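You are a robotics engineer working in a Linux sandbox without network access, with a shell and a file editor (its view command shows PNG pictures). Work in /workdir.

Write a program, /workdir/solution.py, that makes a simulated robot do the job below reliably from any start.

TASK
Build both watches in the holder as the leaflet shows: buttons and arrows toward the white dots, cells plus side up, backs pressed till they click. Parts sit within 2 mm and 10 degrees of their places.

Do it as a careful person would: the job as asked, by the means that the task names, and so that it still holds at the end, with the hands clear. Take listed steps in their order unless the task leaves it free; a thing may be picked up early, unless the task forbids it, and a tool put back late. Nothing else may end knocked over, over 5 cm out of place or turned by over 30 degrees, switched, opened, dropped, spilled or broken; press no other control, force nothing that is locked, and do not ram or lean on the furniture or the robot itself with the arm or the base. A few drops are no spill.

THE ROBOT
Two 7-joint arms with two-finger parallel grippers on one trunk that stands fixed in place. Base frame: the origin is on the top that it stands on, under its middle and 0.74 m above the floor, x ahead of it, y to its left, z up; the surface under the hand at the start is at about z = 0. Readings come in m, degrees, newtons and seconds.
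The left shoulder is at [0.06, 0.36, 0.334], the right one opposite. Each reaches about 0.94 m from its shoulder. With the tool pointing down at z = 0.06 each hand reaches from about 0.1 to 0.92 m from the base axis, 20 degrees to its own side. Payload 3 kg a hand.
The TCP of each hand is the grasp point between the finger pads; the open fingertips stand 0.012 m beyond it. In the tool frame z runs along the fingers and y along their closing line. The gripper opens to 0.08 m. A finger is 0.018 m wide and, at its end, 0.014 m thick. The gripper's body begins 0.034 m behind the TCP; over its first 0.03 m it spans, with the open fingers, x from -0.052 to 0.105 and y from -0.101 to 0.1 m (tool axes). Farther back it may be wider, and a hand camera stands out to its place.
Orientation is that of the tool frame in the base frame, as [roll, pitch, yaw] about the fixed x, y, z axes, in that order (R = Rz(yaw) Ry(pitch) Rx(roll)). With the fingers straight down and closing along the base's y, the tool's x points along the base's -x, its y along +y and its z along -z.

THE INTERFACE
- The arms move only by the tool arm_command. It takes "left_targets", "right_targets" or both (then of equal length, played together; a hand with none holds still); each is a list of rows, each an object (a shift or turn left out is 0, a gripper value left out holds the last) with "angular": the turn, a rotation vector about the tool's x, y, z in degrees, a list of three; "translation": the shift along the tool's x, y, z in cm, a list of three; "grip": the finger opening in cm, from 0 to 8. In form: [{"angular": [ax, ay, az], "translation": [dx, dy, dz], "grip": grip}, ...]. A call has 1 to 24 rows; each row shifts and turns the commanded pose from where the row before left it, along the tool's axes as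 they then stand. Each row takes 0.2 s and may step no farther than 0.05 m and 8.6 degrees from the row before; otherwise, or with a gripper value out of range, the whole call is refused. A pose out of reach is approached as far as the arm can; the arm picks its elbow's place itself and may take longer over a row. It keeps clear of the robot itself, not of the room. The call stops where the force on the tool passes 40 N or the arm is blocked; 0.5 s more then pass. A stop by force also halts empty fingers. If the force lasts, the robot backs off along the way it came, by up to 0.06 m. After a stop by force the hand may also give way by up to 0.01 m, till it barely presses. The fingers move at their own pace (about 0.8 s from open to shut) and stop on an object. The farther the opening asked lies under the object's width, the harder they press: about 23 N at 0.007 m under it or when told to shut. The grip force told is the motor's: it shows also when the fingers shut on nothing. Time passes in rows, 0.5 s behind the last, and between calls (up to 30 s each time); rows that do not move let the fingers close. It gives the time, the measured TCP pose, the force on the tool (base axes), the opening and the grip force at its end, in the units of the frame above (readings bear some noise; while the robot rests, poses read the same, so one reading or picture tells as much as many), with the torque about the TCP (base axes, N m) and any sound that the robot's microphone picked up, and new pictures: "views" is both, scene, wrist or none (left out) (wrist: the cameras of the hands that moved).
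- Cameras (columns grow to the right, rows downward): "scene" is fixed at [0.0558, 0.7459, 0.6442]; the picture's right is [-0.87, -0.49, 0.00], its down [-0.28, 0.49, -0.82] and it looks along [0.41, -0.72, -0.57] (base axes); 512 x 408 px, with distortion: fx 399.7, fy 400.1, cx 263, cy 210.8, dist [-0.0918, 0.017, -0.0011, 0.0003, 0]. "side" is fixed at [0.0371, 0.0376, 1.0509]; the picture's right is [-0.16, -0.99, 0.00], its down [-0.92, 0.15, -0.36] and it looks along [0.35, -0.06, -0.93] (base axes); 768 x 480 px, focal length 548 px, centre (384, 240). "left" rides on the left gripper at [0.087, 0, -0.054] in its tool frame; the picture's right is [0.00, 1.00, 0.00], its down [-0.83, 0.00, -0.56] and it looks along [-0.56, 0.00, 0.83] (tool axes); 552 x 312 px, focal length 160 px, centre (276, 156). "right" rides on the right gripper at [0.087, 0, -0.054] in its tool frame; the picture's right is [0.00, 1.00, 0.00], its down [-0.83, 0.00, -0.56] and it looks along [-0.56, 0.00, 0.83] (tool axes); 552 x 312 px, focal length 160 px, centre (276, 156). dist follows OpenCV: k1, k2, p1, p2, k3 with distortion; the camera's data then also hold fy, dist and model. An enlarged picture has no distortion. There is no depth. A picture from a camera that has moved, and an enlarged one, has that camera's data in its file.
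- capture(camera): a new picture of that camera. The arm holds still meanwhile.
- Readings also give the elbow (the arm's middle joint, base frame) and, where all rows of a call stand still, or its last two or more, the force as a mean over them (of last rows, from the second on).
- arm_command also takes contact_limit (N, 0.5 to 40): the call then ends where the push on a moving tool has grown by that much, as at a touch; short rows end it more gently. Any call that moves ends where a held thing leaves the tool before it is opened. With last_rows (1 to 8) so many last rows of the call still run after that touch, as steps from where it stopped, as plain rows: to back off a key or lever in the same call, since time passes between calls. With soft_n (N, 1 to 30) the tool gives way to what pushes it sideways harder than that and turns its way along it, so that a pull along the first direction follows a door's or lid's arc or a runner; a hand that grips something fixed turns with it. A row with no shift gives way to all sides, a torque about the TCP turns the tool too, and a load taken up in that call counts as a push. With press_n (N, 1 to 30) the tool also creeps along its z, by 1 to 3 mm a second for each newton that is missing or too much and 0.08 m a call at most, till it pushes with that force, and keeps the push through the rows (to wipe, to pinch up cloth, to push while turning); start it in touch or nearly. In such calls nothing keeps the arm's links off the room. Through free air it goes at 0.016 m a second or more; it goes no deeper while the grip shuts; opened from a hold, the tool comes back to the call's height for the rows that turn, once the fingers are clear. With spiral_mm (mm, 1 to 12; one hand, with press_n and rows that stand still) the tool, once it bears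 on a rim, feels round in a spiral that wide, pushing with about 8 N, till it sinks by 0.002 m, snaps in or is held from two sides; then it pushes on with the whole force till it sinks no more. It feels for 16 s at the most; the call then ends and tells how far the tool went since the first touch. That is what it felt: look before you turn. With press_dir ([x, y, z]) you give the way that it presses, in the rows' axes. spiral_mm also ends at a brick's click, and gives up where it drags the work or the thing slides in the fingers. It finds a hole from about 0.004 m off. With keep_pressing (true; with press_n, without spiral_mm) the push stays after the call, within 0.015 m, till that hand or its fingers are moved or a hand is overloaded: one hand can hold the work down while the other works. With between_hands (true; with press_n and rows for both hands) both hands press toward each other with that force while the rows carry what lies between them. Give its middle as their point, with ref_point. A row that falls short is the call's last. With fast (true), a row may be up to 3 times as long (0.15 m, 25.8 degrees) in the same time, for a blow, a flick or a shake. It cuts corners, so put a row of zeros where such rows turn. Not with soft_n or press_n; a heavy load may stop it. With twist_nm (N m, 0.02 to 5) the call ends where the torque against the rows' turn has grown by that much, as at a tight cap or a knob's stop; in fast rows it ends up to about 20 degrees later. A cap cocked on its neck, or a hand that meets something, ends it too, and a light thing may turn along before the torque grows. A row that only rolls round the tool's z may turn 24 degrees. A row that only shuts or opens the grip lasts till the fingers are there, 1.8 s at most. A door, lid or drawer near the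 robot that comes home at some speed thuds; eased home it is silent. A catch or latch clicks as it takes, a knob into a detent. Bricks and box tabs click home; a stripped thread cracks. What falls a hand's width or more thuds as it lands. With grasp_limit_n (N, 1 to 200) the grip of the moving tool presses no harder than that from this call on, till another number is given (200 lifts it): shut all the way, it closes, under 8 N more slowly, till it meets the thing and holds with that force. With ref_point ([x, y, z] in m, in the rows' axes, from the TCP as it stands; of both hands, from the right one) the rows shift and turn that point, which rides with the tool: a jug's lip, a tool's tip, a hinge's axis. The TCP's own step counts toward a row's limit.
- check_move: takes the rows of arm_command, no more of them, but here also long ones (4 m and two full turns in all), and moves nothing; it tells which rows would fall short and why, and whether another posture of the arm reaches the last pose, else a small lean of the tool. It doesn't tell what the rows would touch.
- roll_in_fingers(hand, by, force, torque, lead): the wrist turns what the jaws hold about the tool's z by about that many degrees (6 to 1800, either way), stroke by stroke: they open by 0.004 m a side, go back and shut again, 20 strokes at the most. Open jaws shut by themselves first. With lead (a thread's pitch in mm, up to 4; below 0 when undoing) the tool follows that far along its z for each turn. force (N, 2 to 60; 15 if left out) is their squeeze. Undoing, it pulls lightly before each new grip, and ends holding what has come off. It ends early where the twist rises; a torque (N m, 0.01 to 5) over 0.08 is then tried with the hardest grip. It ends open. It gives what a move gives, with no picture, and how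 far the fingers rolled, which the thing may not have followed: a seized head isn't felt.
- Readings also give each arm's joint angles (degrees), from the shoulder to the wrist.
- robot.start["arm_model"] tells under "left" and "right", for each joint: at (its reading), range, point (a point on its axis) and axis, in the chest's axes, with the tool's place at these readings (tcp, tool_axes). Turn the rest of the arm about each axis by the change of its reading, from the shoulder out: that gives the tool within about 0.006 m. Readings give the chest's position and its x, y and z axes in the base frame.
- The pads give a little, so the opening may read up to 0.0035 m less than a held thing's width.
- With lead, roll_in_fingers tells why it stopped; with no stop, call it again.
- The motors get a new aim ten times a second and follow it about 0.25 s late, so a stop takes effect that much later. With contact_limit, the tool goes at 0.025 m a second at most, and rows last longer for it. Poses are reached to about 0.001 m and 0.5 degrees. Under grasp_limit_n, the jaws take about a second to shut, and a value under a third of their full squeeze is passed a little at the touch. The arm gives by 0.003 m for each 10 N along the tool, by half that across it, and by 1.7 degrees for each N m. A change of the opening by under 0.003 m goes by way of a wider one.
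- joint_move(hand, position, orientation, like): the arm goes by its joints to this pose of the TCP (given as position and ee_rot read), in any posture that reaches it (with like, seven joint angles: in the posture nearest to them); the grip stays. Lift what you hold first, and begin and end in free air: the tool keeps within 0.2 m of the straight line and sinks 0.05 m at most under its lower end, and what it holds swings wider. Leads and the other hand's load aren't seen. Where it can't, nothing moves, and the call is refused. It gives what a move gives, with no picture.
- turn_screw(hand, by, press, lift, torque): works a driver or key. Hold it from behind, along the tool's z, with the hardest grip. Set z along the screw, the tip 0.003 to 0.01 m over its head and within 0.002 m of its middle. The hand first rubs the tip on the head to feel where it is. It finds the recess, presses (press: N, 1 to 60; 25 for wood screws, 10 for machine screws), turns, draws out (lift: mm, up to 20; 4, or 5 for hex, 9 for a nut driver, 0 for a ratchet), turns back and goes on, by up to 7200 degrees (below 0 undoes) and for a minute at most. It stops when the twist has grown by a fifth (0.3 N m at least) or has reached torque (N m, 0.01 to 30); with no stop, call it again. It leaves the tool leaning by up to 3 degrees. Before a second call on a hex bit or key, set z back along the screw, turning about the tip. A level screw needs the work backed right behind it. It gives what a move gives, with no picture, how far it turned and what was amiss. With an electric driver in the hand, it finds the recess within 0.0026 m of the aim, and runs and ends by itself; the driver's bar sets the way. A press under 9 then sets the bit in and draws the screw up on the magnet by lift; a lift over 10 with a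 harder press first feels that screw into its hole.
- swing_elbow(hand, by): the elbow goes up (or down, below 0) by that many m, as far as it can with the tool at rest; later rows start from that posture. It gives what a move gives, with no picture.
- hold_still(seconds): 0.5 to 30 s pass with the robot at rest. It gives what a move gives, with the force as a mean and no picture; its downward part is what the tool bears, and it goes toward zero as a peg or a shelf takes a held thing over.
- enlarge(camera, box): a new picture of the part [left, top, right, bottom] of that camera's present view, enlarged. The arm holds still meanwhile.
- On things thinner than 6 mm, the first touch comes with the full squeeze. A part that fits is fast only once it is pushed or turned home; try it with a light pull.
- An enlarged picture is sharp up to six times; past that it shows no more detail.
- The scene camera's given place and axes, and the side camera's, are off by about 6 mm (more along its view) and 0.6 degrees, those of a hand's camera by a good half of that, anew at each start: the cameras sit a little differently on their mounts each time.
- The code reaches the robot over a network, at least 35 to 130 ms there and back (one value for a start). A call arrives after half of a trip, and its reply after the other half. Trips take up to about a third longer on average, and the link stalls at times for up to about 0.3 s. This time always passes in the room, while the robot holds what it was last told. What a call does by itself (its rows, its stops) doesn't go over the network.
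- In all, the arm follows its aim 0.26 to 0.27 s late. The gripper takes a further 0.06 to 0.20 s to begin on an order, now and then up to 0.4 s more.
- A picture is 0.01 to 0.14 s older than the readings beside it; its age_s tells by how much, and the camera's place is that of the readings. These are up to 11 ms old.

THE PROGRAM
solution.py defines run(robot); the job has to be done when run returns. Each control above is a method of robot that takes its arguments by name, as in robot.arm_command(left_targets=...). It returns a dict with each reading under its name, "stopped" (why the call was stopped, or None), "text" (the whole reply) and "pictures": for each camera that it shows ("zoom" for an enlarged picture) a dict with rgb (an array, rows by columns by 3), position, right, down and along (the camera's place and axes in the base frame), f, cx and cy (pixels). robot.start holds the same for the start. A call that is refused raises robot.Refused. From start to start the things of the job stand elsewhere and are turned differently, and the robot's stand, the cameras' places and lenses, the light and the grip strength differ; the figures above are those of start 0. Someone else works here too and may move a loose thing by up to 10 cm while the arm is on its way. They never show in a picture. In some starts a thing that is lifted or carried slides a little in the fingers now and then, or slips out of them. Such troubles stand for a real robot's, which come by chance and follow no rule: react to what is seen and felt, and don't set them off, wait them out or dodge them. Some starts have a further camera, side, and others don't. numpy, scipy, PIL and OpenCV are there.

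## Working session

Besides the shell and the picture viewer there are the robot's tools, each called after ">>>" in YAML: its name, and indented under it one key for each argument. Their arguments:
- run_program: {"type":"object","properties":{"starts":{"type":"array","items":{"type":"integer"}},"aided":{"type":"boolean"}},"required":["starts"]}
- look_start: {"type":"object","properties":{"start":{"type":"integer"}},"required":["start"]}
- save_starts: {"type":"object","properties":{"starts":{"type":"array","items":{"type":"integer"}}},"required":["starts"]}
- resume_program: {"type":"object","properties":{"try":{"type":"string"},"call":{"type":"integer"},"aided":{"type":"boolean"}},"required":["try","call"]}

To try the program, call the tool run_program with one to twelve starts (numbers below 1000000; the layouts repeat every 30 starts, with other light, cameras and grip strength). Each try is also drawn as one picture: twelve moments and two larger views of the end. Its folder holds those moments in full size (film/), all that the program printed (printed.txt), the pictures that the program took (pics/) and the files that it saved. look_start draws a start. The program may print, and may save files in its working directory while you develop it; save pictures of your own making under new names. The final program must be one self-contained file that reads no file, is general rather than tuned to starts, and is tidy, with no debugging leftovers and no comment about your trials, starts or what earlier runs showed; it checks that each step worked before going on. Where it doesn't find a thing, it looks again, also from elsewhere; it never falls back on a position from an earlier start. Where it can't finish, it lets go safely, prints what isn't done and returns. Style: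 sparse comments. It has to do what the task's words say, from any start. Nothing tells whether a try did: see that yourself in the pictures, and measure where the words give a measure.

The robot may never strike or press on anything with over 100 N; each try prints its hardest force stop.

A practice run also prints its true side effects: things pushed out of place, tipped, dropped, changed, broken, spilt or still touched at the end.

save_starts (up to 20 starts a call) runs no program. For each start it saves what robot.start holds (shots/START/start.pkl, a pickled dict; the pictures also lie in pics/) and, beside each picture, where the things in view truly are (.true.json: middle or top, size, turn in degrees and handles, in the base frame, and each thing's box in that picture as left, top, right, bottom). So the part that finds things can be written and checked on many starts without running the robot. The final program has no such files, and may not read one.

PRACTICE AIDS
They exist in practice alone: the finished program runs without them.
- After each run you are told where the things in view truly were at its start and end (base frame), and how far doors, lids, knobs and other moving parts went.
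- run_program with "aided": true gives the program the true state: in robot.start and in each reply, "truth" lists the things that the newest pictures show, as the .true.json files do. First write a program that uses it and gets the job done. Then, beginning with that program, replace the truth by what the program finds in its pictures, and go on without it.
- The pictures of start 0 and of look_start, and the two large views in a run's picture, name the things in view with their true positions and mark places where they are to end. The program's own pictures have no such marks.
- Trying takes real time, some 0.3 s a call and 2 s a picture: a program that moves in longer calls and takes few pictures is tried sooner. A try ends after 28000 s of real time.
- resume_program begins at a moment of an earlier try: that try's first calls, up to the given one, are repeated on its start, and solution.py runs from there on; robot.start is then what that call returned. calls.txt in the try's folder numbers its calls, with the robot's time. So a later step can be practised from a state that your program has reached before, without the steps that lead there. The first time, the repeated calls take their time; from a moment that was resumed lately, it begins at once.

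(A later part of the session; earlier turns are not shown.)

```bash
cd /workdir && cat dev/src/b_hands.py dev/src/c_table.py
```

```text
# ---------------------------------------------------------------- hands

TIP = 12 * MM  # fingertips beyond the TCP
OPEN = 0.08
ASKEW = 5 * DEG
SQUEEZE = 8  # newtons; more can shoot a thin disc out of the fingers
MEETING = np.array([0.36, 0, 0.3])
STILL = {'translation': [0, 0, 0]}
CAMERA = Pose((0.086, 0, -0.053), turn((0, -34.23 * DEG, 0)) @ turn(UP * 90 * DEG))


class Trouble(Exception):
    """A step did not work out."""


def down(p, yaw, lean=0.0):
    """The tool pointing down; at yaw 0 its camera is on the robot's side and looks ahead."""
    return Pose(p, turn(UP * yaw) @ turn((0, lean + np.pi, 0)))


def finger_solid(width):
    def solid(P):
        x, y, z = np.moveaxis(P / MM, -1, 0)
        y = abs(y) - width / MM / 2
        return (abs(x + 0.6) < 10) & (z < 13) & (y > np.where(z > -7, -0.7, 7)) & (y < 16 - 0.45 * np.minimum(z + 4, 0))
    return solid


def finger_seams(width):
    """Where the dark pads meet the bright fingers."""
    front, top = width / MM / 2 + 9.87, width / MM / 2 + 8.48
    ends = [((8.1, front, -4.3), (8.1, front, 9.3)), ((6.4, top, -5.3), (-7.6, top, -5.3))]
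    edges = [line(*np.multiply(pair, (1, side, 1))) for pair in ends for side in (-1, 1)]
    return Model('fingers', edges, lambda P: np.zeros(P.shape[:-1], bool))


class Hand:
    def __init__(self, robot, name):
        self.robot, self.name, self.side = robot, name, 1 if name == 'left' else -1
        self.shoulder, self.rest = np.array([0.06, 0.36 * self.side, 0]), (0.355, 0.566 * self.side, 0.33)
        self.lens, self.mount = robot.start['pictures'][name], CAMERA
        self.load, self.lost, self.lean, self.clicks, self.parked = None, False, 0.0, 0, False
        self.read(robot.start)
        self.aim, self.posture = self.pose, self.joints

    def read(self, reply):
        turned = Rotation.from_euler('xyz', reply[f'{self.name}_ee_rot'], degrees=True)
        self.pose = Pose(reply[f'{self.name}_position'], turned.as_matrix())
        self.width, self.joints = reply[f'{self.name}_width'], np.array(reply[f'{self.name}_joint angles']) * DEG
        self.force, self.stopped = np.array(reply[f'{self.name}_force']), reply.get('stopped')
        self.lost |= 'left the tool' in str(self.stopped)
        self.clicks += any(word in str(reply.get('heard')) for word in ('snap', 'click'))

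    def bearing(self, p):
        return np.arctan2(p[..., 1] - self.shoulder[1], p[..., 0] - self.shoulder[0])

    @property
    def yaw(self):
        """The yaw as in down(), with whole turns counted the way the last joint is wound."""
        wound = self.bearing(self.pose.p) + self.side * self.joints[6]
        return wound + wrap(np.arctan2(-self.pose.R[0, 1], self.pose.R[1, 1]) - wound)

    def holds(self):
        return self.load is not None and self.width > self.load.model.radius and not self.lost

    def holds_well(self):
        return self.load.share > 0.6 and (self.pose @ self.load.pose).tilt < ASKEW

    def rows(self, poses, step, swing=8 * DEG):
        rows, at = [], self.aim
        for pose in poses:
            shift, angle = pose.p - at.p, rotvec(at.R.T @ pose.R)
            n = int(max(norm(shift) / step, norm(angle) / swing)) + 1
            rows += [{'translation': (shift @ at.R @ turn(angle * i / n) * 100 / n).tolist(),
                      'angular': (angle / n / DEG).tolist()} for i in range(n)]
            at = pose
        return rows

    def can_reach(self, poses):
        return 'fall short' not in self.robot.check_move(**{f'{self.name}_targets': self.rows(poses, 9, np.pi)})['text']

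    def command(self, rows, **options):
        self.read(self.robot.arm_command(**{f'{self.name}_targets': rows}, **options))
        return not self.stopped

    def move(self, *poses, step=0.04, grip=None, **options):
        """Goes through the poses and comes to rest; tells whether it got to the last."""
        rows = self.rows(poses, step) + [STILL] * 2
        if grip is not None:
            rows[0] = {**rows[0], 'grip': grip * 100}
        done = all(self.command(rows[i:i + 24], **options) for i in range(0, len(rows), 24))
        miss = poses[-1].p - self.pose.p
        done = done and norm(miss) < 12 * MM and norm(rotvec(self.pose.R.T @ poses[-1].R)) < 4 * DEG
        self.aim = poses[-1].shifted(-miss * (0.8 if norm(miss) > 1.5 * MM else 0.4)) if done else self.pose
        self.parked = False
        return done

    def go(self, *poses, **options):
        if not self.move(*poses, **options):
            raise Trouble(f'the {self.name} hand did not get through: {self.stopped or "out of reach"}')

    def lower(self, goal, across, along):
        """Creeps down onto a pose and retries till the reading agrees; tells whether the way was free."""
        for attempt in range(4):
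            if attempt and not self.move(goal.shifted(3 * MM * UP)):
                return False
            if not self.move(goal, step=2 * MM, contact_limit=3):
                return False
            miss = goal.p - self.pose.p
            if norm(miss[:2]) < across and abs(miss[2]) < along:
                break
        return True

    def rise(self, height, **options):
        return self.move(Pose([*self.pose.p[:2], max(height, self.pose.p[2])], self.aim.R), **options)

    def sideways(self, back, roll):
        """The tool level and pointing at the other hand, this far back from where the two meet."""
        return Pose(MEETING + (0, back * self.side, 0), turn((-self.side * np.pi / 2, 0, 0)) @ down(MEETING, self.side * roll).R)

    def contorted(self):
        return abs(self.joints[2]) > 75 * DEG

    def straighten(self):
        """Brings the elbow back into its usual posture, with the tool where it is."""
        angles = Rotation.from_matrix(self.pose.R).as_euler('xyz', degrees=True)
        with suppress(self.robot.Refused):
            self.read(self.robot.joint_move(hand=self.name, position=self.pose.p.tolist(), orientation=angles.tolist(),
                                            like=(self.posture / DEG).tolist()))
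            self.aim = self.pose

    def grip(self, width):
        self.command([{'grip': width * 100}] * (2 if width else 5), grasp_limit_n=SQUEEZE)

    def snap(self, points):
        """An enlarged picture that shows these points."""
        wide = Shot(self.lens, self.pose @ self.mount)
        uv = wide.project(points)
        half = wide.size * np.clip((np.ptp(uv, axis=0) / wide.size).max(), 1 / 6, 1) / 2
        middle = np.clip((uv.max(0) + uv.min(0)) / 2, half, wide.size - half)
        return self.enlarge(np.rint(np.r_[middle - half, middle + half]).astype(int).tolist())

    def enlarge(self, box):
        picture = self.robot.enlarge(camera=self.name, box=box)['pictures']['zoom']
        axes = Rotation.from_matrix(np.c_[picture['right'], picture['down'], picture['along']]).as_matrix()
        self.pose = Pose(self.pose.p, axes @ CAMERA.R.T)
        return Shot(picture, self.pose @ self.mount, [(finger_solid(self.width), self.pose)])

    def calibrate(self):
        """Finds how the camera sits on the hand from the open fingers in its picture."""
        seams = finger_seams(self.width)
        points = seams.rows[:, :3]
        shot = self.snap(self.pose(np.r_[points * 1.2, points]))
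        shot.screens, shot.rgb = [], 60 * np.log(shot.rgb + 10)
        g = np.arange(-10, 10.1, 0.8) * MM
        shifts = np.stack(np.meshgrid(g, g, g), -1).reshape(-1, 1, 3)
        outward = np.sign(points) * [0, 0.8 * MM, 0]
        inner, outer = (shot.sample(shot.project(self.pose(points + k * outward + shifts))).mean(-1) for k in (-1, 1))
        guess = self.pose @ Pose(shifts[np.minimum(outer - inner, 40).mean(1).argmax(), 0])
        seen, share = fit(shot, seams, guess, (2 * MM, 0.4 * DEG), (1.0, 0.6, 0.4, 0.4))
        if share > 0.7:
            self.mount = seen.inv() @ shot.camera
        return share > 0.7


# ---------------------------------------------------------------- the table from above

MAP_CORNER, MAP_SIZE = np.array([-0.05, -0.75, 0.015]), (750, 1500)  # one pixel a millimetre, rows along x
TILES = [[u, v, u + 220, v + 124] for u in (58, 274) for v in (0, 120)]
PAD_HEIGHT, RAIL_HEIGHT = 18 * MM, 12 * MM
SEAT = {SHELL: 0.0, BOARD: 2 * MM, RING: 6 * MM, CELL: 6 * MM, BACK: 13.7 * MM}  # a part's foot above the pad
LEAFLET_WIDTH, LEAFLET_HEIGHT, LEAFLET_SLOPE = 0.42, 0.27, 0.5


class Thing:
    def __init__(self, model, colour, pose, share=1.0):
        self.model, self.colour, self.pose, self.share = model, colour, pose, share


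def map_point(i, j):
    return MAP_CORNER + MM * np.stack([i, j, 0 * i], -1)


def map_index(P):
    return tuple(np.moveaxis(np.clip(np.rint((P - MAP_CORNER)[..., :2] / MM), 0, np.array(MAP_SIZE) - 1).astype(int), -1, 0))


def classify(tone, r, radius):
    """The models that a round patch suggests, and its colour."""
    def mean(values, inner, outer):
        return values[(r >= inner) & (r < outer)].mean()
    light, red, blue = tone.mean(2), tone[..., 0] - tone[..., 1], tone[..., 2] - tone[..., 1]
    if radius > 20:
        models = [BACK] * bool(mean(light, 8, 12) > max(-0.35, mean(light, 0, 6) + 0.15))
        for colour, tinted in (('orange', red > 0.3), ('teal', (red < -0.3) & (blue > -0.2))):
            if mean(tinted, 17, 26) > 0.2:
                return [PAD] if mean(tinted, 0, 14) > 0.8 else [SHELL, *models], colour
        return models, None
    if radius < 15:
        return [CELL] * bool(mean(light, 0, 10) > max(-0.2, mean(light, 14, 17) + 0.1)), None
    if mean((red < -0.25) & (blue < -0.2), 8, 17) > 0.3:
        return [BOARD, RING], None
    return [RING] * bool(mean(light, 14, 17) > max(0, mean(light, 0, 11) + 0.1)), None


class TopView:
    """Pictures from one place, laid flat on the table. Tone is log colour, relative to the table's."""

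    def __init__(self, shots):
        self.eye = shots[0].camera.p
        tone, source = np.zeros((*MAP_SIZE, 3), np.float32), np.zeros(MAP_SIZE, np.uint8)
        for number, shot in enumerate(shots, 1):
            lens = np.array([[shot.f, 0, shot.centre[0]], [0, shot.f, shot.centre[1]], [0, 0, 1]])
            warp = lens @ shot.camera.R.T @ np.c_[(0, MM, 0), (MM, 0, 0), MAP_CORNER - self.eye]
            flat = cv2.warpPerspective(np.log(shot.rgb + 6), warp, MAP_SIZE[::-1], borderValue=(-1e4,) * 3,
                                       flags=cv2.INTER_LINEAR | cv2.WARP_INVERSE_MAP)
            inside = flat[..., 0] > 0
            tone[inside], source[inside] = flat[inside], number
        tone[source > 0] -= np.median(tone[source > 0], axis=0)
        self.tone, self.seen = cv2.GaussianBlur(tone, (0, 0), 1), cv2.erode(source, np.ones((9, 9))) > 0
        seams = cv2.morphologyEx(source, cv2.MORPH_GRADIENT, np.ones((3, 3))) > 0
        gx, gy = np.gradient(self.tone, axis=(0, 1))
        square = ((gx + 1j * gy) ** 2).mean(2) * self.seen * ~seams
        self.contrast = np.sqrt(abs(square))
        self.grain = square / (self.contrast * (self.contrast + 0.03) + 1e-9)

    def rounds(self):
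        """Yields the place, likely models and colour of every round thing, the larger first."""
        k = np.arange(-30, 31)
        offset = k[:, None] + 1j * k
        for radius in (21.5, 18.5, 12.3):
            band = np.exp(-((abs(offset) - radius) / 1.2) ** 2)
            kernel = band / band.sum() * np.exp(2j * np.angle(offset))
            score = cv2.filter2D(self.grain.real, -1, kernel.real) + cv2.filter2D(self.grain.imag, -1, kernel.imag)
            peaks = np.argwhere(((score > 0.35) & (score == maximum_filter(score, 25)))[30:-30, 30:-30]) + 30
            for i, j in sorted(peaks, key=lambda peak: -score[tuple(peak)]):
                yield map_point(i, j), *classify(self.tone[i - 30:i + 31, j - 30:j + 31], abs(offset), radius)

    def guess(self, model, p):
        top, foot = {PAD: (PAD_HEIGHT, PAD_HEIGHT), SHELL: (0.022, 0.008)}.get(model, (0.016, RAIL_HEIGHT))
        return level([*(self.eye + (p - self.eye) * (top - self.eye[2]) / (p - self.eye)[2])[:2], foot])

    def steps(self):
        """Where the table gives way to something brighter beyond."""
        light = self.tone.mean(2)
        near, far = np.roll(light, 3, 0), np.roll(light, -3, 0)
        return np.clip(np.minimum((far - near) / 0.25, (near + 0.6) / 0.2), 0, 1) * self.seen


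class Table:
    """What several top views tell together: the leaflet's foot, with x pointing behind it, and the clutter."""

    def __init__(self, views):
        i, j = np.indices(MAP_SIZE)
        ranges = np.array([norm(map_point(i, j) - view.eye) + 9 * ~view.seen for view in views])
        contrast, light = (np.choose(ranges.argmin(0), maps) for maps in zip(*[(v.contrast, v.tone.mean(2)) for v in views]))
        self.busy = (contrast > 0.035) | (ranges.min(0) > 9)
        self.bare = ~self.busy & (abs(light) < 0.45)
        steps, best = np.max([view.steps() for view in views], axis=0), 0.3
        self.leaflet = level((max(map_point(*np.nonzero(view.seen))[:, 0].max() for view in views), 0, 0))
        for yaw in np.arange(-25, 25, 0.5) * DEG:
            frame = level((0.36, 0, 0), yaw) @ Pose((0, -0.6, 0))
            warp = np.c_[frame.R[1::-1, 1::-1], (frame.p - MAP_CORNER)[1::-1] / MM]
            strip = cv2.warpAffine(steps, warp, (1200, 280), flags=cv2.INTER_LINEAR | cv2.WARP_INVERSE_MAP)
            score = uniform_filter1d(strip, round(LEAFLET_WIDTH / MM), axis=1, mode='constant')
            if score.max() > best:
                best, (i, j) = score.max(), np.unravel_index(score.argmax(), score.shape)
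                self.leaflet = frame @ Pose((i * MM, j * MM, 0))

    def printed(self, p):
        """Whether a thing seen at this point can only be a picture on the leaflet."""
        x, y, _ = self.leaflet.inv()(p)
        return x > 0 and abs(y) < LEAFLET_WIDTH / 2


def pad_beneath(shot, part, colour):
    """The holder's pad under a shell or back, if its pegs show around it."""
    sight = part.pose.p - shot.camera.p
    raised = part.pose.shifted(sight / sight[2] * (PAD_HEIGHT + SEAT[part.model] - part.pose.p[2]))
    pad = level((*raised.p[:2], PAD_HEIGHT), raised.yaw)
    shot.screens += [(SHELL.solid, pad), (part.model.solid, raised)]
    pad, share = locate(shot, PAD, pad, MM, turning=True, slack=(MM, DEG))
    if share < 0.55 or part.pose.tilt > 6 * DEG:
        return []
    part.pose = raised
    return [Thing(PAD, colour, pad, share)]


def scan(hand, things, wanted, dropped):
    """Looks over the table from where the hand is, and adds each thing that a closer picture bears out."""
    def new(model, p):
        return all(norm((p - other.pose.p)[:2]) > (10 * MM if model is dropped or other.model is PAD else other.model.radius)
                   for other in things)
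    view = TopView([hand.enlarge(box) for box in TILES])
    for p, models, colour in view.rounds():
        models = [model for model in models if wanted(p) and new(model, p)]
        if models:
            shot, found = hand.snap(models[0].outline(view.guess(models[0], p), 10 * MM)), []
            for model in models:
                search = hunt if model is dropped else partial(locate, turning=True)
                found.append((*search(shot, model, view.guess(model, p), 6 * MM, 22 * MM, slack=(6 * MM, 2 * DEG)), model))
                if found[-1][1] > 0.85:
                    break
            pose, share, model = max(found, key=lambda result: result[1])
            if share > 0.62 and new(model, pose.p):
                part = Thing(model, colour if model in (PAD, SHELL) else None, pose, share)
                things += [part] + (pad_beneath(shot, part, colour) if model in (SHELL, BACK) else [])
    return view
```

```bash
cd /workdir && cat dev/src/d_plan.py
```

```text
# ---------------------------------------------------------------- planning
# A stance is a row of x, y, z, yaw and lean of the tool pointing down.

CRUISE = 0.075
YAWS = np.arange(-300, 301, 5) * DEG
LEANS = np.array([0, 4, -4, 8, -8, 16, -16, 24, -24, 30, -27]) * DEG
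BODY = np.array([(x, y, -0.034) for x in np.linspace(-0.052, 0.105, 5) for y in np.linspace(-0.101, 0.101, 5)])
BULK = np.array([(0, 0, -0.07, 0.052), (0, 0.075, -0.07, 0.026), (0, -0.075, -0.07, 0.026), (0.075, 0, -0.07, 0.03)])  # balls
LOW_CORNERS = np.array([(0.105, 0, -0.042), (-0.052, 0, -0.034)])
BRACKET = np.array([0.075, 0.027])  # half the size of what stands between the arms
TOO_COSTLY = 12

# Height of the fingertips above a part's foot in the grip.
TIPS = {SHELL: 10.3 * MM, BOARD: 0.3 * MM, RING: 0.7 * MM, CELL: 0.7 * MM, BACK: 1.0 * MM}


def stances(p, yaw, lean):
    return np.stack(np.broadcast_arrays(*p, yaw, lean), -1)


def stance_pose(stance):
    return down(stance[:3], *stance[3:])


def grasp_pose(model, pose, yaw=0.0, lean=0.0):
    """The tool's pose for a grip. A flat part that slopes against the fingertips is taken near their low corner."""
    tips = down(pose(UP * TIPS[model]), yaw, lean)
    slope = 0 if model is SHELL else tips.R[:, 0] @ pose.R[:, 2]
    return tips @ Pose((np.interp(slope, (-0.25, -0.05, 0.05, 0.25), (-5.5, 0, 0, 5.5)) * MM, 0, -TIP))


def margin(hand, leaflet, stance):
    """How far each stance is from the nearest limit: reach, the last joint's range, leaflet, table, the robot itself."""
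    p, yaw, lean = stance[:, :3], stance[:, 3], stance[:, 4]
    R = Rotation.from_euler('yz', np.c_[lean + np.pi, yaw]).as_matrix()
    body, balls, corners = (p[:, None] + points[:, :3] @ R.transpose(0, 2, 1) for points in (BODY, BULK, LOW_CORNERS))
    own, other = hand.shoulder[:2], hand.shoulder[:2] * [1, -1]
    outward = (p - 0.21 * R[:, :, 2])[:, :2] - own
    reach, twist = norm(outward), hand.side * (yaw - hand.bearing(p)) / DEG
    x, y, z = np.moveaxis(leaflet.inv()(body), -1, 0)
    page = np.max([z * LEAFLET_SLOPE - x, abs(y) - LEAFLET_WIDTH / 2 - 0.025, z - LEAFLET_HEIGHT], axis=0)
    bases = np.minimum(norm(balls[..., :2] - own), norm(balls[..., :2] - other)) - BULK[:, 3] - 0.11
    wrist = norm(own + outward - 0.088 * unit(outward) - other) - 0.176
    bracket = norm(np.maximum(abs(balls[..., :2]) - BRACKET, 0)) - BULK[:, 3] + 0.005
    return np.min([reach - 0.278, 0.8 - reach, (twist + 195) * MM, (105 - twist) * MM, wrist,
                   page.min(1), bases.min(1), bracket.min(1), corners[..., 2].min(1) - 0.013], axis=0)


def route(hand, leaflet, goal, shun=()):
    """Poses from the hand's stance to another, with room to turn, and round the points to shun."""
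    start = np.r_[hand.pose.p, hand.yaw, hand.lean]
    height = 2 * CRUISE if max(start[2], goal[2]) > 2 * CRUISE else min(goal[2], CRUISE)
    first, last = (np.r_[end[:2], max(end[2], height), end[3:]] for end in (start, goal))
    middle = (first + last) / 2
    ways = [[first, middle, middle, last]]
    vias = [(x, y) for x in np.arange(0.15, 0.46, 0.05) for y in np.arange(-0.3, 0.31, 0.1)]
    for via in vias + [(p + 0.07 * heading(k * np.pi / 4))[:2] for p in shun for k in range(8)]:
        ways.append([first, np.r_[via, middle[2:]], np.r_[via, middle[2:]], last])
        ways.append([first, np.r_[via, middle[2], first[3:]], np.r_[via, middle[2], last[3:]], last])
    ways = np.array(ways)
    legs = np.diff(ways, axis=1)
    along = ways[:, :-1, None] + legs[:, :, None] * np.linspace(0, 1, 10)[:, None]
    margins = margin(hand, leaflet, along.reshape(-1, 5)).reshape(len(ways), -1)
    shortfall = np.maximum(min(0.01, margins[0, 0], margins[0, -1]) - margins.min(1), 0)
    effort = np.maximum(norm(legs[..., :3]), 0.25 * abs(legs[..., 3])).sum(1) + norm(legs[..., :3]).sum(1)
    for p in shun:
        effort += 20 * np.maximum(0.055 - norm(along[..., :2] - p[:2]), 0).max((1, 2))
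    way = [start, *ways[(effort + 200 * shortfall).argmin()], goal]
    return [stance_pose(stance) for a, b in zip(way, way[1:]) if norm(b - a) > 1e-6
            for stance in np.linspace(a, b, int(abs(b[3] - a[3]) / (120 * DEG)) + 2)[1:]] or [stance_pose(goal)]


def off_key(part, yaws):
    """Degrees between the closing line and the part's button or flat."""
    return np.arcsin(abs(np.cos(yaws - part.pose.yaw))) / DEG


class Planner:
    """Prices the ways of standing over a place; what has failed once costs more."""

    def __init__(self):
        self.table, self.failures = None, []

    def avoid(self, hand, p, yaw, leans=LEANS, price=TOO_COSTLY):
        self.failures.append((hand, p, yaw, np.array(leans), price))

    def stand_cost(self, hand, p, yaws, lean):
        cost = np.exp(np.minimum(-margin(hand, self.table.leaflet, stances(p, yaws, lean)) / (6 * MM), 20))
        cost += 0.1 * abs(yaws - hand.bearing(p) / 2) + 0.08 * abs(lean) / DEG
        for who, where, yaw, leans, price in self.failures:
            if who is hand and norm((where - p)[:2]) < 0.02 and abs(leans - lean).min() < DEG:
                cost += price * (abs(yaws - yaw) < 18 * DEG)
        return cost

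    def finger_cost(self, part, others, yaws):
        """What the fingers would meet beside the part, and how well they would hold it."""
        x, y = np.meshgrid(np.arange(-10, 11, 2) * MM, part.model.radius + np.arange(6, 22) * MM)
        spots = np.r_[(x + 1j * y).ravel(), (x - 1j * y).ravel()] * np.exp(1j * yaws)[:, None]
        spots = part.pose.p + np.stack([spots.real, spots.imag, 0 * spots.real], -1)
        tips = part.pose.p[2] + TIPS[part.model]
        cost = np.interp(tips, (6 * MM, 18 * MM), (8, 1)) * self.table.busy[map_index(spots)].mean(1)
        for other in others:
            if other.pose.p[2] + other.model.height > tips:
                local = abs(other.pose.inv()(spots))
                if other.model is PAD:
                    hit = (local[..., :2] < (0.045, 0.039)).all(-1) if tips < PAD_HEIGHT else norm(local[..., :2] - (0.0184, 0.0206)) < 5 * MM
                else:
                    hit = norm(local[..., :2]) < other.model.radius + (5 if other.model is SHELL else 1) * MM
                cost += 2 * hit.any(1) + 10 * hit.mean(1)
        cost += (heading(yaws + np.pi / 2) @ part.pose.R[:, 2] / (6 * DEG)) ** 2
        if part.model is SHELL:
            cost += 0.5 * np.maximum(34 - off_key(part, yaws), 0)
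        if part.model is BOARD:
            cost += 0.2 * np.clip(40 - off_key(part, yaws), 0, 10)
        return cost

    def place_cost(self, hand, part, target, grip_yaws, lean):
        """For each yaw of the grip, the cheapest cost and yaw of setting the part at the target."""
        yaws = YAWS + (wrap(target.yaw - part.pose.yaw + grip_yaws[0] - YAWS[0]) if part.model.keyed else 0)
        turns = yaws - grip_yaws[:, None]
        cost = self.stand_cost(hand, grasp_pose(part.model, target).p, yaws, lean) + 0.15 * abs(turns)
        if part.model.keyed:
            cost[abs(wrap(part.pose.yaw + turns - target.yaw)) > DEG] = np.inf
        return cost.min(1), yaws[cost.argmin(1)]

    def grip(self, hands, part, others, target):
        """The cheapest grip as (cost, hand, yaw, lean); one that can't go straight to the target pays for a regrip."""
        fingers, options = self.finger_cost(part, others, YAWS), []
        for hand in hands:
            for lean in LEANS:
                cost = fingers + self.stand_cost(hand, grasp_pose(part.model, part.pose).p, YAWS, lean) + 0.15 * hand.parked
                if part.model is SHELL:  # leaning fingers get deepest with a lug under their middle
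                    cost += 0.25 * abs(lean) * np.minimum(abs(off_key(part, YAWS) - 62), 15)
                else:
                    cost += 3 * (abs(lean) > 10 * DEG)
                if part.pose.tilt < ASKEW:
                    cost += np.minimum(self.place_cost(hand, part, target, YAWS, lean)[0], TOO_COSTLY)
                options.append((cost.min(), hand, YAWS[cost.argmin()], lean))
        return min(options, key=lambda option: option[0])

    def stand(self, hands, p, leans=LEANS, closing=np.zeros(3)):
        """The cheapest way to stand at a point, closing along a line if one is given, as (cost, hand, yaw, lean)."""
        options = []
        for hand in hands:
            for lean in leans:
                cost = self.stand_cost(hand, p, YAWS, lean) + (0.5 if hand.parked else 0.2 * abs(YAWS - hand.yaw))
                cost += 10 * (heading(YAWS) @ closing) ** 2
                options.append((cost.min(), hand, YAWS[cost.argmin()], lean))
        return min(options, key=lambda option: option[0])

    def free_spot(self, hand, hands, things, near):
        """A bare place on the table that this hand reaches, if possible with room for either hand."""
        grid = np.stack(np.meshgrid(np.arange(0.15, 0.5, 0.01), np.arange(-0.4, 0.4, 0.01), [0]), -1).reshape(-1, 3)
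        room = distance_transform_edt(self.table.bare)[map_index(grid)] * MM
        for thing in things:
            room = np.minimum(room, norm((grid - thing.pose.p)[:, :2]) - thing.model.radius - 0.02 * (thing.model is PAD))
        free = {one: np.minimum([margin(one, self.table.leaflet, stances((grid + UP * 0.02).T, yaw * DEG, hand.lean))
                                 for yaw in (-60, 0, 60)], 0.015) for one in hands}
        merit = np.minimum(room, 0.055) + 5 * free[hand].max(0) - 0.01 * norm(grid - near)
        return grid[(merit + 0.15 * np.maximum(sum(free.values()).sum(0), -0.1)).argmax()]
```

```bash
cd /workdir && cat dev/src/e_job.py
```

```text
# ---------------------------------------------------------------- the job

ORDER = (SHELL, BOARD, RING, CELL, BACK)
STATIONS = (0.32, -0.15), (0.32, 0.27)
FURTHER_STATIONS = (0.38, 0.06), (0.36, 0.5), (0.24, 0.06), (0.36, -0.42)
PITCH = 90 * MM  # from the teal place to the orange one
CLICKED = 12.7 * MM  # the back's foot above the pad


class Watch:
    """One of the holder's two places: the pose of its pad, or of the shell on it, and the parts built in."""

    def __init__(self, colour, side):
        self.colour, self.side, self.pose, self.parts, self.clicked = colour, side, None, [], False

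    def seat(self, model):
        return self.pose.shifted(UP * SEAT[model])

    def screens(self):
        return [(model.solid, self.seat(model)) for model in self.parts]

    def contains(self, thing):
        return norm((thing.pose.p - self.pose.p)[:2]) < 10 * MM and thing.model in (*self.parts, BOARD, RING, CELL)


def seated(model, offset):
    loose = 2 if model is CELL else 1  # a cell shows few edges, and lies far off if it is not home
    return (norm(offset.p[:2]) < 1.8 * MM * loose and offset.tilt < 3.2 * DEG * loose
            and -2 * MM < (offset.p[2] - SEAT[model]) / loose < 1.1 * MM and (not model.keyed or abs(offset.yaw) < 7 * DEG))


class Job:
    def __init__(self, robot):
        self.hands = [Hand(robot, name) for name in ('left', 'right')]
        self.watches = [Watch('orange', 1), Watch('teal', -1)]
        self.planner, self.hand = Planner(), self.hands[0]
        self.loose, self.doubts, self.holder_seen, self.target = [], [], False, None

    # ---- getting about

    def travel(self, stance, then=None, **options):
        """Takes the working hand to a stance, unless that or the pose to follow is out of its reach."""
        shun = [watch.pose.p for watch in self.watches if self.hand.holds() and norm(watch.pose.p[:2] - stance[:2]) > 0.03]
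        poses = route(self.hand, self.planner.table.leaflet if self.planner.table else level((0.4, 0, 0)), stance, shun)
        if then and not self.hand.can_reach([*poses, then]):
            if self.hand.contorted() and not self.hand.parked and not self.hand.holds():
                self.park()
                return self.travel(stance, then, **options)
            self.planner.avoid(self.hand, then.p, stance[3], stance[4:])
            return False
        self.hand.go(*poses, **options)
        self.hand.lean = stance[4]
        return True

    def park(self):
        if not self.hand.parked:
            self.travel(stances(self.hand.rest, 0, 0), grip=OPEN)
            if self.hand.contorted():
                self.hand.straighten()
            self.hand.parked = True

    def other(self):
        return next(hand for hand in self.hands if hand is not self.hand)

    def use(self, hand):
        if hand is not self.hand:
            self.park()
            self.hand = hand

    def hover(self, watch, height, closing=np.zeros(3)):
        """Brings whichever hand suits over a watch, such that its fingertips can get down to this height."""
        p = watch.pose.p + UP * (height + TIP)
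        for _ in range(12):
            _, hand, yaw, lean = self.planner.stand(self.hands, p, closing=closing)
            self.use(hand)
            if self.travel(stances((*p[:2], CRUISE), yaw, lean), down(p, yaw, lean), grip=0.07):
                return
        raise Trouble('no hand reaches the holder')

    def obstacles(self):
        return self.loose + [Thing(model, None, watch.pose) for watch in self.watches for model in [PAD, *watch.parts[:1]]]

    # ---- finding things

    def prepare(self):
        for self.hand in self.hands:
            self.hand.go(down((*self.hand.pose.p[:2], self.hand.rest[2]), 0), down(self.hand.rest, 0), grip=OPEN)
            for yaw in (0, 25, -25, 50):
                self.hand.go(down(self.hand.rest, yaw * DEG * self.hand.side))
                if self.hand.calibrate():
                    break
            self.hand.parked, self.hand.posture = True, self.hand.joints

    def survey(self, dropped=None):
        """Looks the table over, from more places while something is missing; after a mishap, from above it first."""
        things, views = [], []
        here = [tuple(np.clip(self.hand.pose.p[:2] + (0.06, 0), (0.25, -0.4), (0.45, 0.45)))] if dropped else []
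        first = here + sorted(STATIONS, key=lambda xy: abs(xy[1] - self.hand.pose.p[1]))
        for stations in (first, *zip(FURTHER_STATIONS)):
            for number, xy in enumerate(stations):
                if norm(xy - self.hand.shoulder[:2]) > 0.72 and not self.hand.holds():
                    self.use(self.other())
                stance = stances((*xy, 0.33), 0, 20 * DEG)

                def wanted(p):
                    away = norm(p[:2] - np.array(stations[number:]))
                    return away[0] < min(0.35, away.min() + 0.03) and norm(p[:2]) > 0.06
                if self.travel(stance, stance_pose(stance)):
                    views.append(scan(self.hand, things, wanted, dropped))
            if views:
                self.planner.table = Table(views)
                self.take_stock([thing for thing in things if not self.planner.table.printed(thing.pose.p)])
                if not self.missing():
                    break
        if not self.holder_seen:
            raise Trouble('the holder is nowhere to be seen')

    def take_stock(self, things):
        """Tells the holder's two places from the loose parts."""
        pads = [thing for thing in things if thing.model is PAD and abs(thing.pose.p[2] - PAD_HEIGHT) < 8 * MM]
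        options = []
        for pad in pads:
            for watch, other in (self.watches, self.watches[::-1]):
                beside = pad.pose @ Pose((PITCH * other.side, 0, 0))
                mates = [mate.pose for mate in pads if norm((mate.pose.p - beside.p)[:2]) < 12 * MM]
                if pad.colour == watch.colour or mates and not pad.colour:
                    options.append((pad.share + len(mates), {watch: pad.pose, other: [*mates, beside][0]}))
        self.holder_seen = bool(options)
        if options:
            for watch, pose in max(options, key=lambda option: option[0])[1].items():
                watch.pose = level((*pose.p[:2], PAD_HEIGHT), pose.yaw)
            self.loose = [thing for thing in things
                          if thing.model is not PAD and not any(watch.contains(thing) for watch in self.watches)]

    def trust(self, part):
        """How sure a sighting is; each closer look that found nothing there counts against it."""
        misses = sum(model is part.model and norm((p - part.pose.p)[:2]) < 0.02 for model, p in self.doubts)
        return min(part.share, 0.85) - 0.15 * (misses + (abs(part.pose.p[2] - RAIL_HEIGHT) > 0.028))

    def missing(self):
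        known = [part.model for part in self.loose if self.trust(part) > 0.72]
        known += [model for watch in self.watches for model in watch.parts] + ([self.hand.load.model] if self.hand.holds() else [])
        return [model for model in ORDER if known.count(model) < 2] + [PAD] * (not self.holder_seen)

    def see(self, part, span, search=hunt):
        """Updates a loose part's pose from where the hand stands."""
        shot = self.hand.snap(part.model.outline(part.pose, span + 5 * MM))
        shot.screens += [screen for watch in self.watches for screen in watch.screens()[:1]]
        pose, share = search(shot, part.model, part.pose, span, 1.6 * span)
        if share < 0.68 or part.model is CELL and not shows_plus(shot, pose):
            self.doubts.append((part.model, part.pose.p))
            raise Trouble(f'the {part.model.name} is not where it was')
        part.pose, part.share = pose, share

    def see_load(self, watch=None, span=0.0):
        """Updates the pose of what the hand holds, and of the watch it is meant for; tells whether it is held well."""
        hand, load = self.hand, self.hand.load
        if not hand.holds():
            raise Trouble(f'the {load.model.name} has left the fingers')
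        part = hand.pose @ load.pose
        base = SHELL if watch and watch.parts else PAD
        around = [base.outline(watch.pose, span + 4 * MM)] if watch else []
        shot = hand.snap(np.vstack([load.model.outline(part, 9 * MM), *around]))
        shot.screens += watch.screens() if watch else []
        part, load.share = follow(shot, load.model, part, 8 * MM, 6 * MM)
        if load.share > 0.6:
            load.pose = hand.pose.inv() @ part
        if watch and hand.holds_well():
            shot.screens = [shot.screens[0], (load.model.solid, part), *watch.screens()[1:]]
            self.see_base(shot, watch, base, span)
        return hand.holds_well()

    def see_base(self, shot, watch, base, span):
        slack = (max(span / 4, 0.4 * MM), 0.5 * DEG + 1.5 * DEG * (span > 2 * MM))
        pose, share = locate(shot, base, watch.pose, span, min(span, 2 * MM), slack=slack)
        if share > (0.5 if base is PAD else 0.6):
            watch.pose = pose
        elif span > 2 * MM:
            raise Trouble('the holder is not where it was')

    def inspect(self, watch, model):
        """The pose of such a part in or on the watch, relative to its pad or shell; None if none is seen."""
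        shot = self.hand.snap(PAD.outline(watch.pose, 12 * MM))
        fingers, below = shot.screens, watch.screens()[:ORDER.index(model)]
        shot.screens = fingers + below
        part, share = locate(shot, model, watch.seat(model), 3 * MM, 3 * MM, True, (MM, 3 * DEG))
        if share < 0.8:
            part, share = max((part, share), hunt(shot, model, watch.pose.shifted(UP * 12 * MM), 22 * MM, 14 * MM), key=lambda r: r[1])
        if share < 0.7 or model is CELL and not shows_plus(shot, part):
            return None
        if not seated(model, watch.pose.inv() @ part):
            base = PAD if model in (SHELL, BACK) else SHELL
            shot.screens = fingers + [(model.solid, part)] + below[base is SHELL:]
            self.see_base(shot, watch, base, 6 * MM)
        return watch.pose.inv() @ part

    # ---- handling

    def fetch(self, part, watch):
        for _ in range(30):
            others = [thing for thing in self.obstacles() if thing is not part]
            _, hand, yaw, lean = self.planner.grip(self.hands, part, others, watch.pose)
            self.use(hand)
            before, grasp = part.pose, grasp_pose(part.model, part.pose, yaw, lean)
            if self.travel(stances((*grasp.p[:2], CRUISE), yaw, lean), grasp, grip=2 * part.model.radius + 10 * MM):
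                self.see(part, 13 * MM)
                change = abs(rotvec(part.pose.R @ before.R.T))
                if norm(change[:2]) < 5 * DEG and (change[2] < 8 * DEG or not part.model.keyed):
                    if self.pick(part, yaw, lean):
                        return
                    for either, half_turns in product(self.hands, range(-3, 4)):
                        self.planner.avoid(either, grasp.p, yaw + half_turns * np.pi)
        raise Trouble(f'no grip on the {part.model.name} works')

    def pick(self, part, yaw, lean):
        hand, model = self.hand, part.model
        clearance = model.height - TIPS[model] + 4 * MM + 9 * MM * np.sin(part.pose.tilt)
        clearance += 9 * MM * abs(np.sin(lean))
        if hand.move(grasp_pose(model, part.pose, yaw, lean).shifted(UP * clearance), step=0.02, contact_limit=6):
            self.see(part, 2 * MM, follow)
            hand.lower(grasp_pose(model, part.pose, yaw, lean), 1.2 * MM, 0.6 * MM)
        if hand.pose.p[2] > grasp_pose(model, part.pose, yaw, lean).p[2] + 1.6 * MM:
            hand.rise(CRUISE)
            return False
        hand.load, hand.lost = Thing(model, part.colour, hand.pose.inv() @ part.pose), False
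        self.loose.remove(part)
        hand.grip(0)
        hand.rise(CRUISE, step=0.015)
        self.see_load()
        return True

    def deliver(self, watch):
        """Takes the held part to its seat; False if this grip won't do for that."""
        hand, load = self.hand, self.hand.load
        for _ in range(6):
            part = Thing(load.model, load.colour, hand.pose @ load.pose)
            cost, yaw = np.ravel(self.planner.place_cost(hand, part, watch.pose, np.array([hand.yaw]), hand.lean))
            if cost > TOO_COSTLY or not hand.holds_well():
                break
            goal = self.release_pose(watch, yaw)
            if self.travel(stances((*goal.p[:2], CRUISE), yaw, hand.lean), goal, step=0.03):
                return self.put(watch, yaw)
        return False

    def release_pose(self, watch, yaw):
        """The tool's pose with the held part over its seat, as low as the fingers allow."""
        load, lean = self.hand.load, self.hand.lean
        if load.model.keyed:
            yaw += wrap(watch.pose.yaw - (down((0, 0, 0), yaw, lean) @ load.pose).yaw)
        tool = down((0, 0, 0), yaw, lean)
        foot = tool(load.pose.p)
        height = SEAT[load.model] + 0.3 * MM
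        if load.model is not SHELL:
            height = max(height, SHELL.height + 0.7 * MM + foot[2] + TIP + 9 * MM * abs(np.sin(lean)))
        return tool.shifted(watch.pose.p + UP * height - foot)

    def put(self, watch, yaw):
        hand, model = self.hand, self.hand.load.model
        if not self.see_load(watch, 7 * MM):
            return False
        hand.go(self.release_pose(watch, yaw).shifted(UP * (11 if model is SHELL else 5) * MM), step=0.015, contact_limit=6)
        if not self.see_load(watch, 2 * MM):
            return False
        for attempt in range(5):
            hand.lower(self.release_pose(watch, yaw), 0.45 * MM, 0.6 * MM)
            if not self.see_load(watch, MM):
                break
            goal = self.release_pose(watch, yaw)
            miss, twist = goal.p - hand.pose.p, norm(rotvec(goal.R.T @ hand.pose.R))
            if norm(miss[:2]) < (0.6 + 0.1 * attempt) * MM and miss[2] > -1.5 * MM and twist < 1.5 * DEG:
                return True
            hand.go(goal.shifted(UP * 4 * MM))
        return False

    def release(self):
        self.hand.grip(min(OPEN, max(self.hand.width, 2 * self.hand.load.model.radius) + 7 * MM))
        self.hand.load = None
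        self.hand.rise(CRUISE, step=0.015)

    def set_aside(self):
        """Lays the held part on the bare table, from where it can be taken anew."""
        hand, load, things = self.hand, self.hand.load, self.obstacles()
        for _ in range(8):
            spot = level(self.planner.free_spot(hand, self.hands, things, self.target.pose.p))
            p = grasp_pose(load.model, spot).p
            _, _, yaw, lean = self.planner.stand([hand], p, [hand.lean])
            if self.travel(stances((*p[:2], CRUISE), yaw, lean), down(p, yaw, lean), step=0.03):
                break
            things.append(Thing(load.model, None, spot))
        else:
            raise Trouble(f'there is no place to put the {load.model.name} down')
        if hand.move(down(p + UP * (10 if hand.holds_well() else 25) * MM, yaw, lean), step=0.015, contact_limit=3):
            hand.move(down(p - UP * 4 * MM, yaw, lean), step=1.5 * MM, contact_limit=3)
        part = hand.pose @ load.pose
        self.release()
        self.loose.append(Thing(load.model, load.colour, level((*part.p[:2], 0), part.yaw)))
        self.see(self.loose[-1], 13 * MM)

    def turn_over(self):
        """Passes the held part to the other hand, which takes it from its other side."""
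        giver, load = self.hand, self.hand.load
        taker, model = self.other(), load.model.reverse
        for self.hand, roll in ((giver, 0), (taker, np.pi / 2)):
            self.travel(stances(MEETING + (0, 0.25 * self.hand.side, 0), roll * self.hand.side, 0))
            self.hand.go(self.hand.sideways(0.1, roll), grip=2 * model.radius + 10 * MM if self.hand is taker else None)
        giver.go(giver.sideways(0, 0), step=0.02)
        part = giver.pose @ load.pose @ Pose(UP * model.height, turn((np.pi, 0, 0)))
        grasp = Pose(part(UP * (TIPS[model] - MM)), taker.aim.R) @ Pose((0, 0, -TIP))
        for back in (25, 15, 12, 0):
            taker.go(grasp @ Pose((0, 0, -back * MM)), step=0.02, contact_limit=6)
        taker.load, taker.lost = Thing(model, load.colour, taker.pose.inv() @ part), False
        taker.grip(0)
        if not taker.holds():
            raise Trouble(f'the {taker.name} hand did not get the {model.name}')
        giver.grip(2 * model.radius + 10 * MM)
        giver.load = None
        for self.hand, roll in ((giver, 0), (taker, np.pi / 2)):
            self.hand.go(self.hand.sideways(0.1, roll), down(MEETING + (0, 0.25 * self.hand.side, 0), roll * self.hand.side))
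            if self.hand is giver:
                self.park()

    def confirm(self, watch, model):
        """Checks on a part that should be in the watch, and sees to it if it lies badly; False if it isn't there."""
        for _ in range(6):
            offset = self.inspect(watch, model)
            if offset is None:
                return False
            if seated(model, offset):
                watch.pose = watch.pose @ offset if model is SHELL else watch.pose
                watch.parts.append(model)
                return True
            if model in (SHELL, BACK) or norm(offset.p[:2]) > 15 * MM or offset.p[2] + TIPS[model] > SHELL.height:
                self.loose.append(Thing(model, watch.colour if model is SHELL else None, watch.pose @ offset))
                return True
            if offset.p[2] + model.height + model.radius * np.sin(offset.tilt) > SHELL.height + 1.3 * MM:
                self.centre(watch, model, offset)
            else:
                self.tamp(watch, model, offset)
        raise Trouble(f'the {model.name} of the {watch.colour} watch does not settle')

    def reach_in(self, watch, height):
        """The tool's pose with the fingertips on the watch's axis, this high above the pad."""
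        return down(watch.pose.p + UP * height, self.hand.yaw, self.hand.lean) @ Pose((0, 0, -TIP))

    def centre(self, watch, model, offset):
        """Closes the fingers just above the rim, to push in a part that has caught on an edge."""
        height = SHELL.height + 0.7 * MM
        self.hover(watch, height, watch.pose.R @ unit(offset.p * (1, 1, 0)))
        self.inspect(watch, model)
        self.hand.lower(self.reach_in(watch, height + 9 * MM * abs(np.sin(self.hand.lean))), 0.5 * MM, 0.5 * MM)
        self.hand.grip(2 * model.radius)
        self.hand.grip(2 * model.radius + 12 * MM)
        self.hand.rise(CRUISE, step=0.015)

    def touch(self, watch, height):
        """Sets the shut fingertips on what lies in the watch, about this high above the pad."""
        self.hand.go(self.reach_in(watch, max(height, SHELL.height) + 12 * MM), step=0.015, grip=0)
        self.hand.lower(self.reach_in(watch, max(height, SHELL.height) + 3 * MM), 0.8 * MM, MM)
        self.hand.move(self.reach_in(watch, height - 4 * MM), step=1.5 * MM, contact_limit=3)

    def tamp(self, watch, model, offset):
        """Presses lightly on a part inside the shell and rocks it, turning it to its key if it has one."""
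        self.hover(watch, SEAT[model] + model.height)
        offset = self.inspect(watch, model) or offset
        self.touch(watch, SEAT[model] + model.height)
        twist = np.clip(offset.yaw, -60 * DEG, 60 * DEG) if model.keyed else 0
        shift = watch.pose.R @ offset.p * (-1, -1, 0)
        shift *= min(1, 2.5 * MM / (norm(shift) + 1e-9))
        start = self.hand.pose.shifted(shift)
        self.hand.move(*(start.spun(twist + rock * DEG) for rock in (0, 3, -3, 0)), step=MM, press_n=4)
        self.hand.rise(CRUISE, step=0.015)
        self.hand.grip(0.05)

    def press(self, watch):
        """Presses the back with the shut fingertips, harder step by step, till it clicks."""
        self.hover(watch, SEAT[BACK] + BACK.height)
        hand, clicks = self.hand, self.hand.clicks
        back = self.inspect(watch, BACK)
        if back is None or not seated(BACK, back):
            raise Trouble(f'the back of the {watch.colour} watch is not where it was')
        self.touch(watch, SEAT[BACK] + BACK.height)
        for force in (11, 15, 20, 26):
            hand.command([STILL] * 6, press_n=force, press_dir=(-UP @ hand.pose.R).tolist())
            if hand.clicks > clicks:
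                break
        hand.rise(CRUISE, step=0.015)
        hand.grip(0.05)
        back = self.inspect(watch, BACK)
        watch.clicked = hand.clicks > clicks or bool(back) and seated(BACK, back) and back.p[2] < CLICKED + 0.4 * MM
        if not watch.clicked:
            raise Trouble(f'the back of the {watch.colour} watch has not clicked')

    # ---- the leaflet's steps

    def waiting(self, model):
        return [watch for watch in self.watches if model not in watch.parts]

    def advance(self, model):
        """Takes one part of this kind a step nearer to its place."""
        if not self.hand.holds():
            pairs = [(part, watch) for part in self.loose for watch in self.waiting(model)
                     if part.model is model and part.colour in (None, watch.colour)]
            if not pairs:
                raise Trouble(f'a {model.name} is missing')
            part, self.target = min(pairs, key=lambda pair: norm(pair[0].pose.p - pair[1].pose.p) - 20 * self.trust(pair[0]))
            self.fetch(part, self.target)
        try:
            if not self.deliver(self.target):
                return self.set_aside()
        except Trouble:
            if not self.hand.load or self.hand.holds() or norm((self.hand.pose.p - self.target.pose.p)[:2]) > 0.025:
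                raise
        self.release()
        if not self.confirm(self.target, model):
            raise Trouble(f'the {model.name} is not in the {self.target.colour} watch')

    def recover(self, model, again):
        """Finds out how things stand after a mishap."""
        self.hand.rise(CRUISE, step=0.015)
        if not self.hand.holds():
            self.hand.load = None
            self.hand.grip(OPEN)
        self.survey(model)
        if self.hand.holds():
            if again:
                self.set_aside()
            return
        for watch in self.waiting(model):
            if model in self.missing():
                self.hover(watch, SHELL.height)
                self.confirm(watch, model)

    def step(self, model):
        """Builds one kind of part into both watches."""
        mishaps, unsure = 0, False
        for _ in range(36):
            try:
                unpressed = [watch for watch in self.watches if BACK in watch.parts and not watch.clicked]
                if unsure:
                    self.recover(model, mishaps > 1)
                    unsure = False
                elif unpressed and not self.hand.holds():
                    self.press(unpressed[0])
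                elif self.waiting(model):
                    self.advance(model)
                else:
                    return
            except Trouble as trouble:
                mishaps, unsure = mishaps + 1, True
                self.planner.avoid(self.hand, self.hand.pose.p, self.hand.yaw, price=2)
                if mishaps > 7:
                    raise
                print(f'Looking again: {trouble}.')
        raise Trouble(f'a {model.name} cannot be built in')

    def withdraw(self):
        self.hand.rise(CRUISE, step=0.015)
        if self.hand.holds():
            self.set_aside()
        self.park()

    def undone(self):
        return [f'{model.name} of the {watch.colour} watch' for model in ORDER for watch in self.watches
                if model not in watch.parts or model is BACK and not watch.clicked]


def run(robot):
    job = Job(robot)
    try:
        job.prepare()
        job.survey()
        for model in ORDER:
            job.step(model)
    except (Trouble, robot.Refused) as trouble:
        print(f'Giving up: {trouble}.')
    try:
        job.withdraw()
    except (Trouble, robot.Refused) as trouble:
        print(f'The hand is not back at rest: {trouble}.')
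    print(f'Not done: {", ".join(job.undone())}.' if job.undone() else 'Both watches are built.')
```

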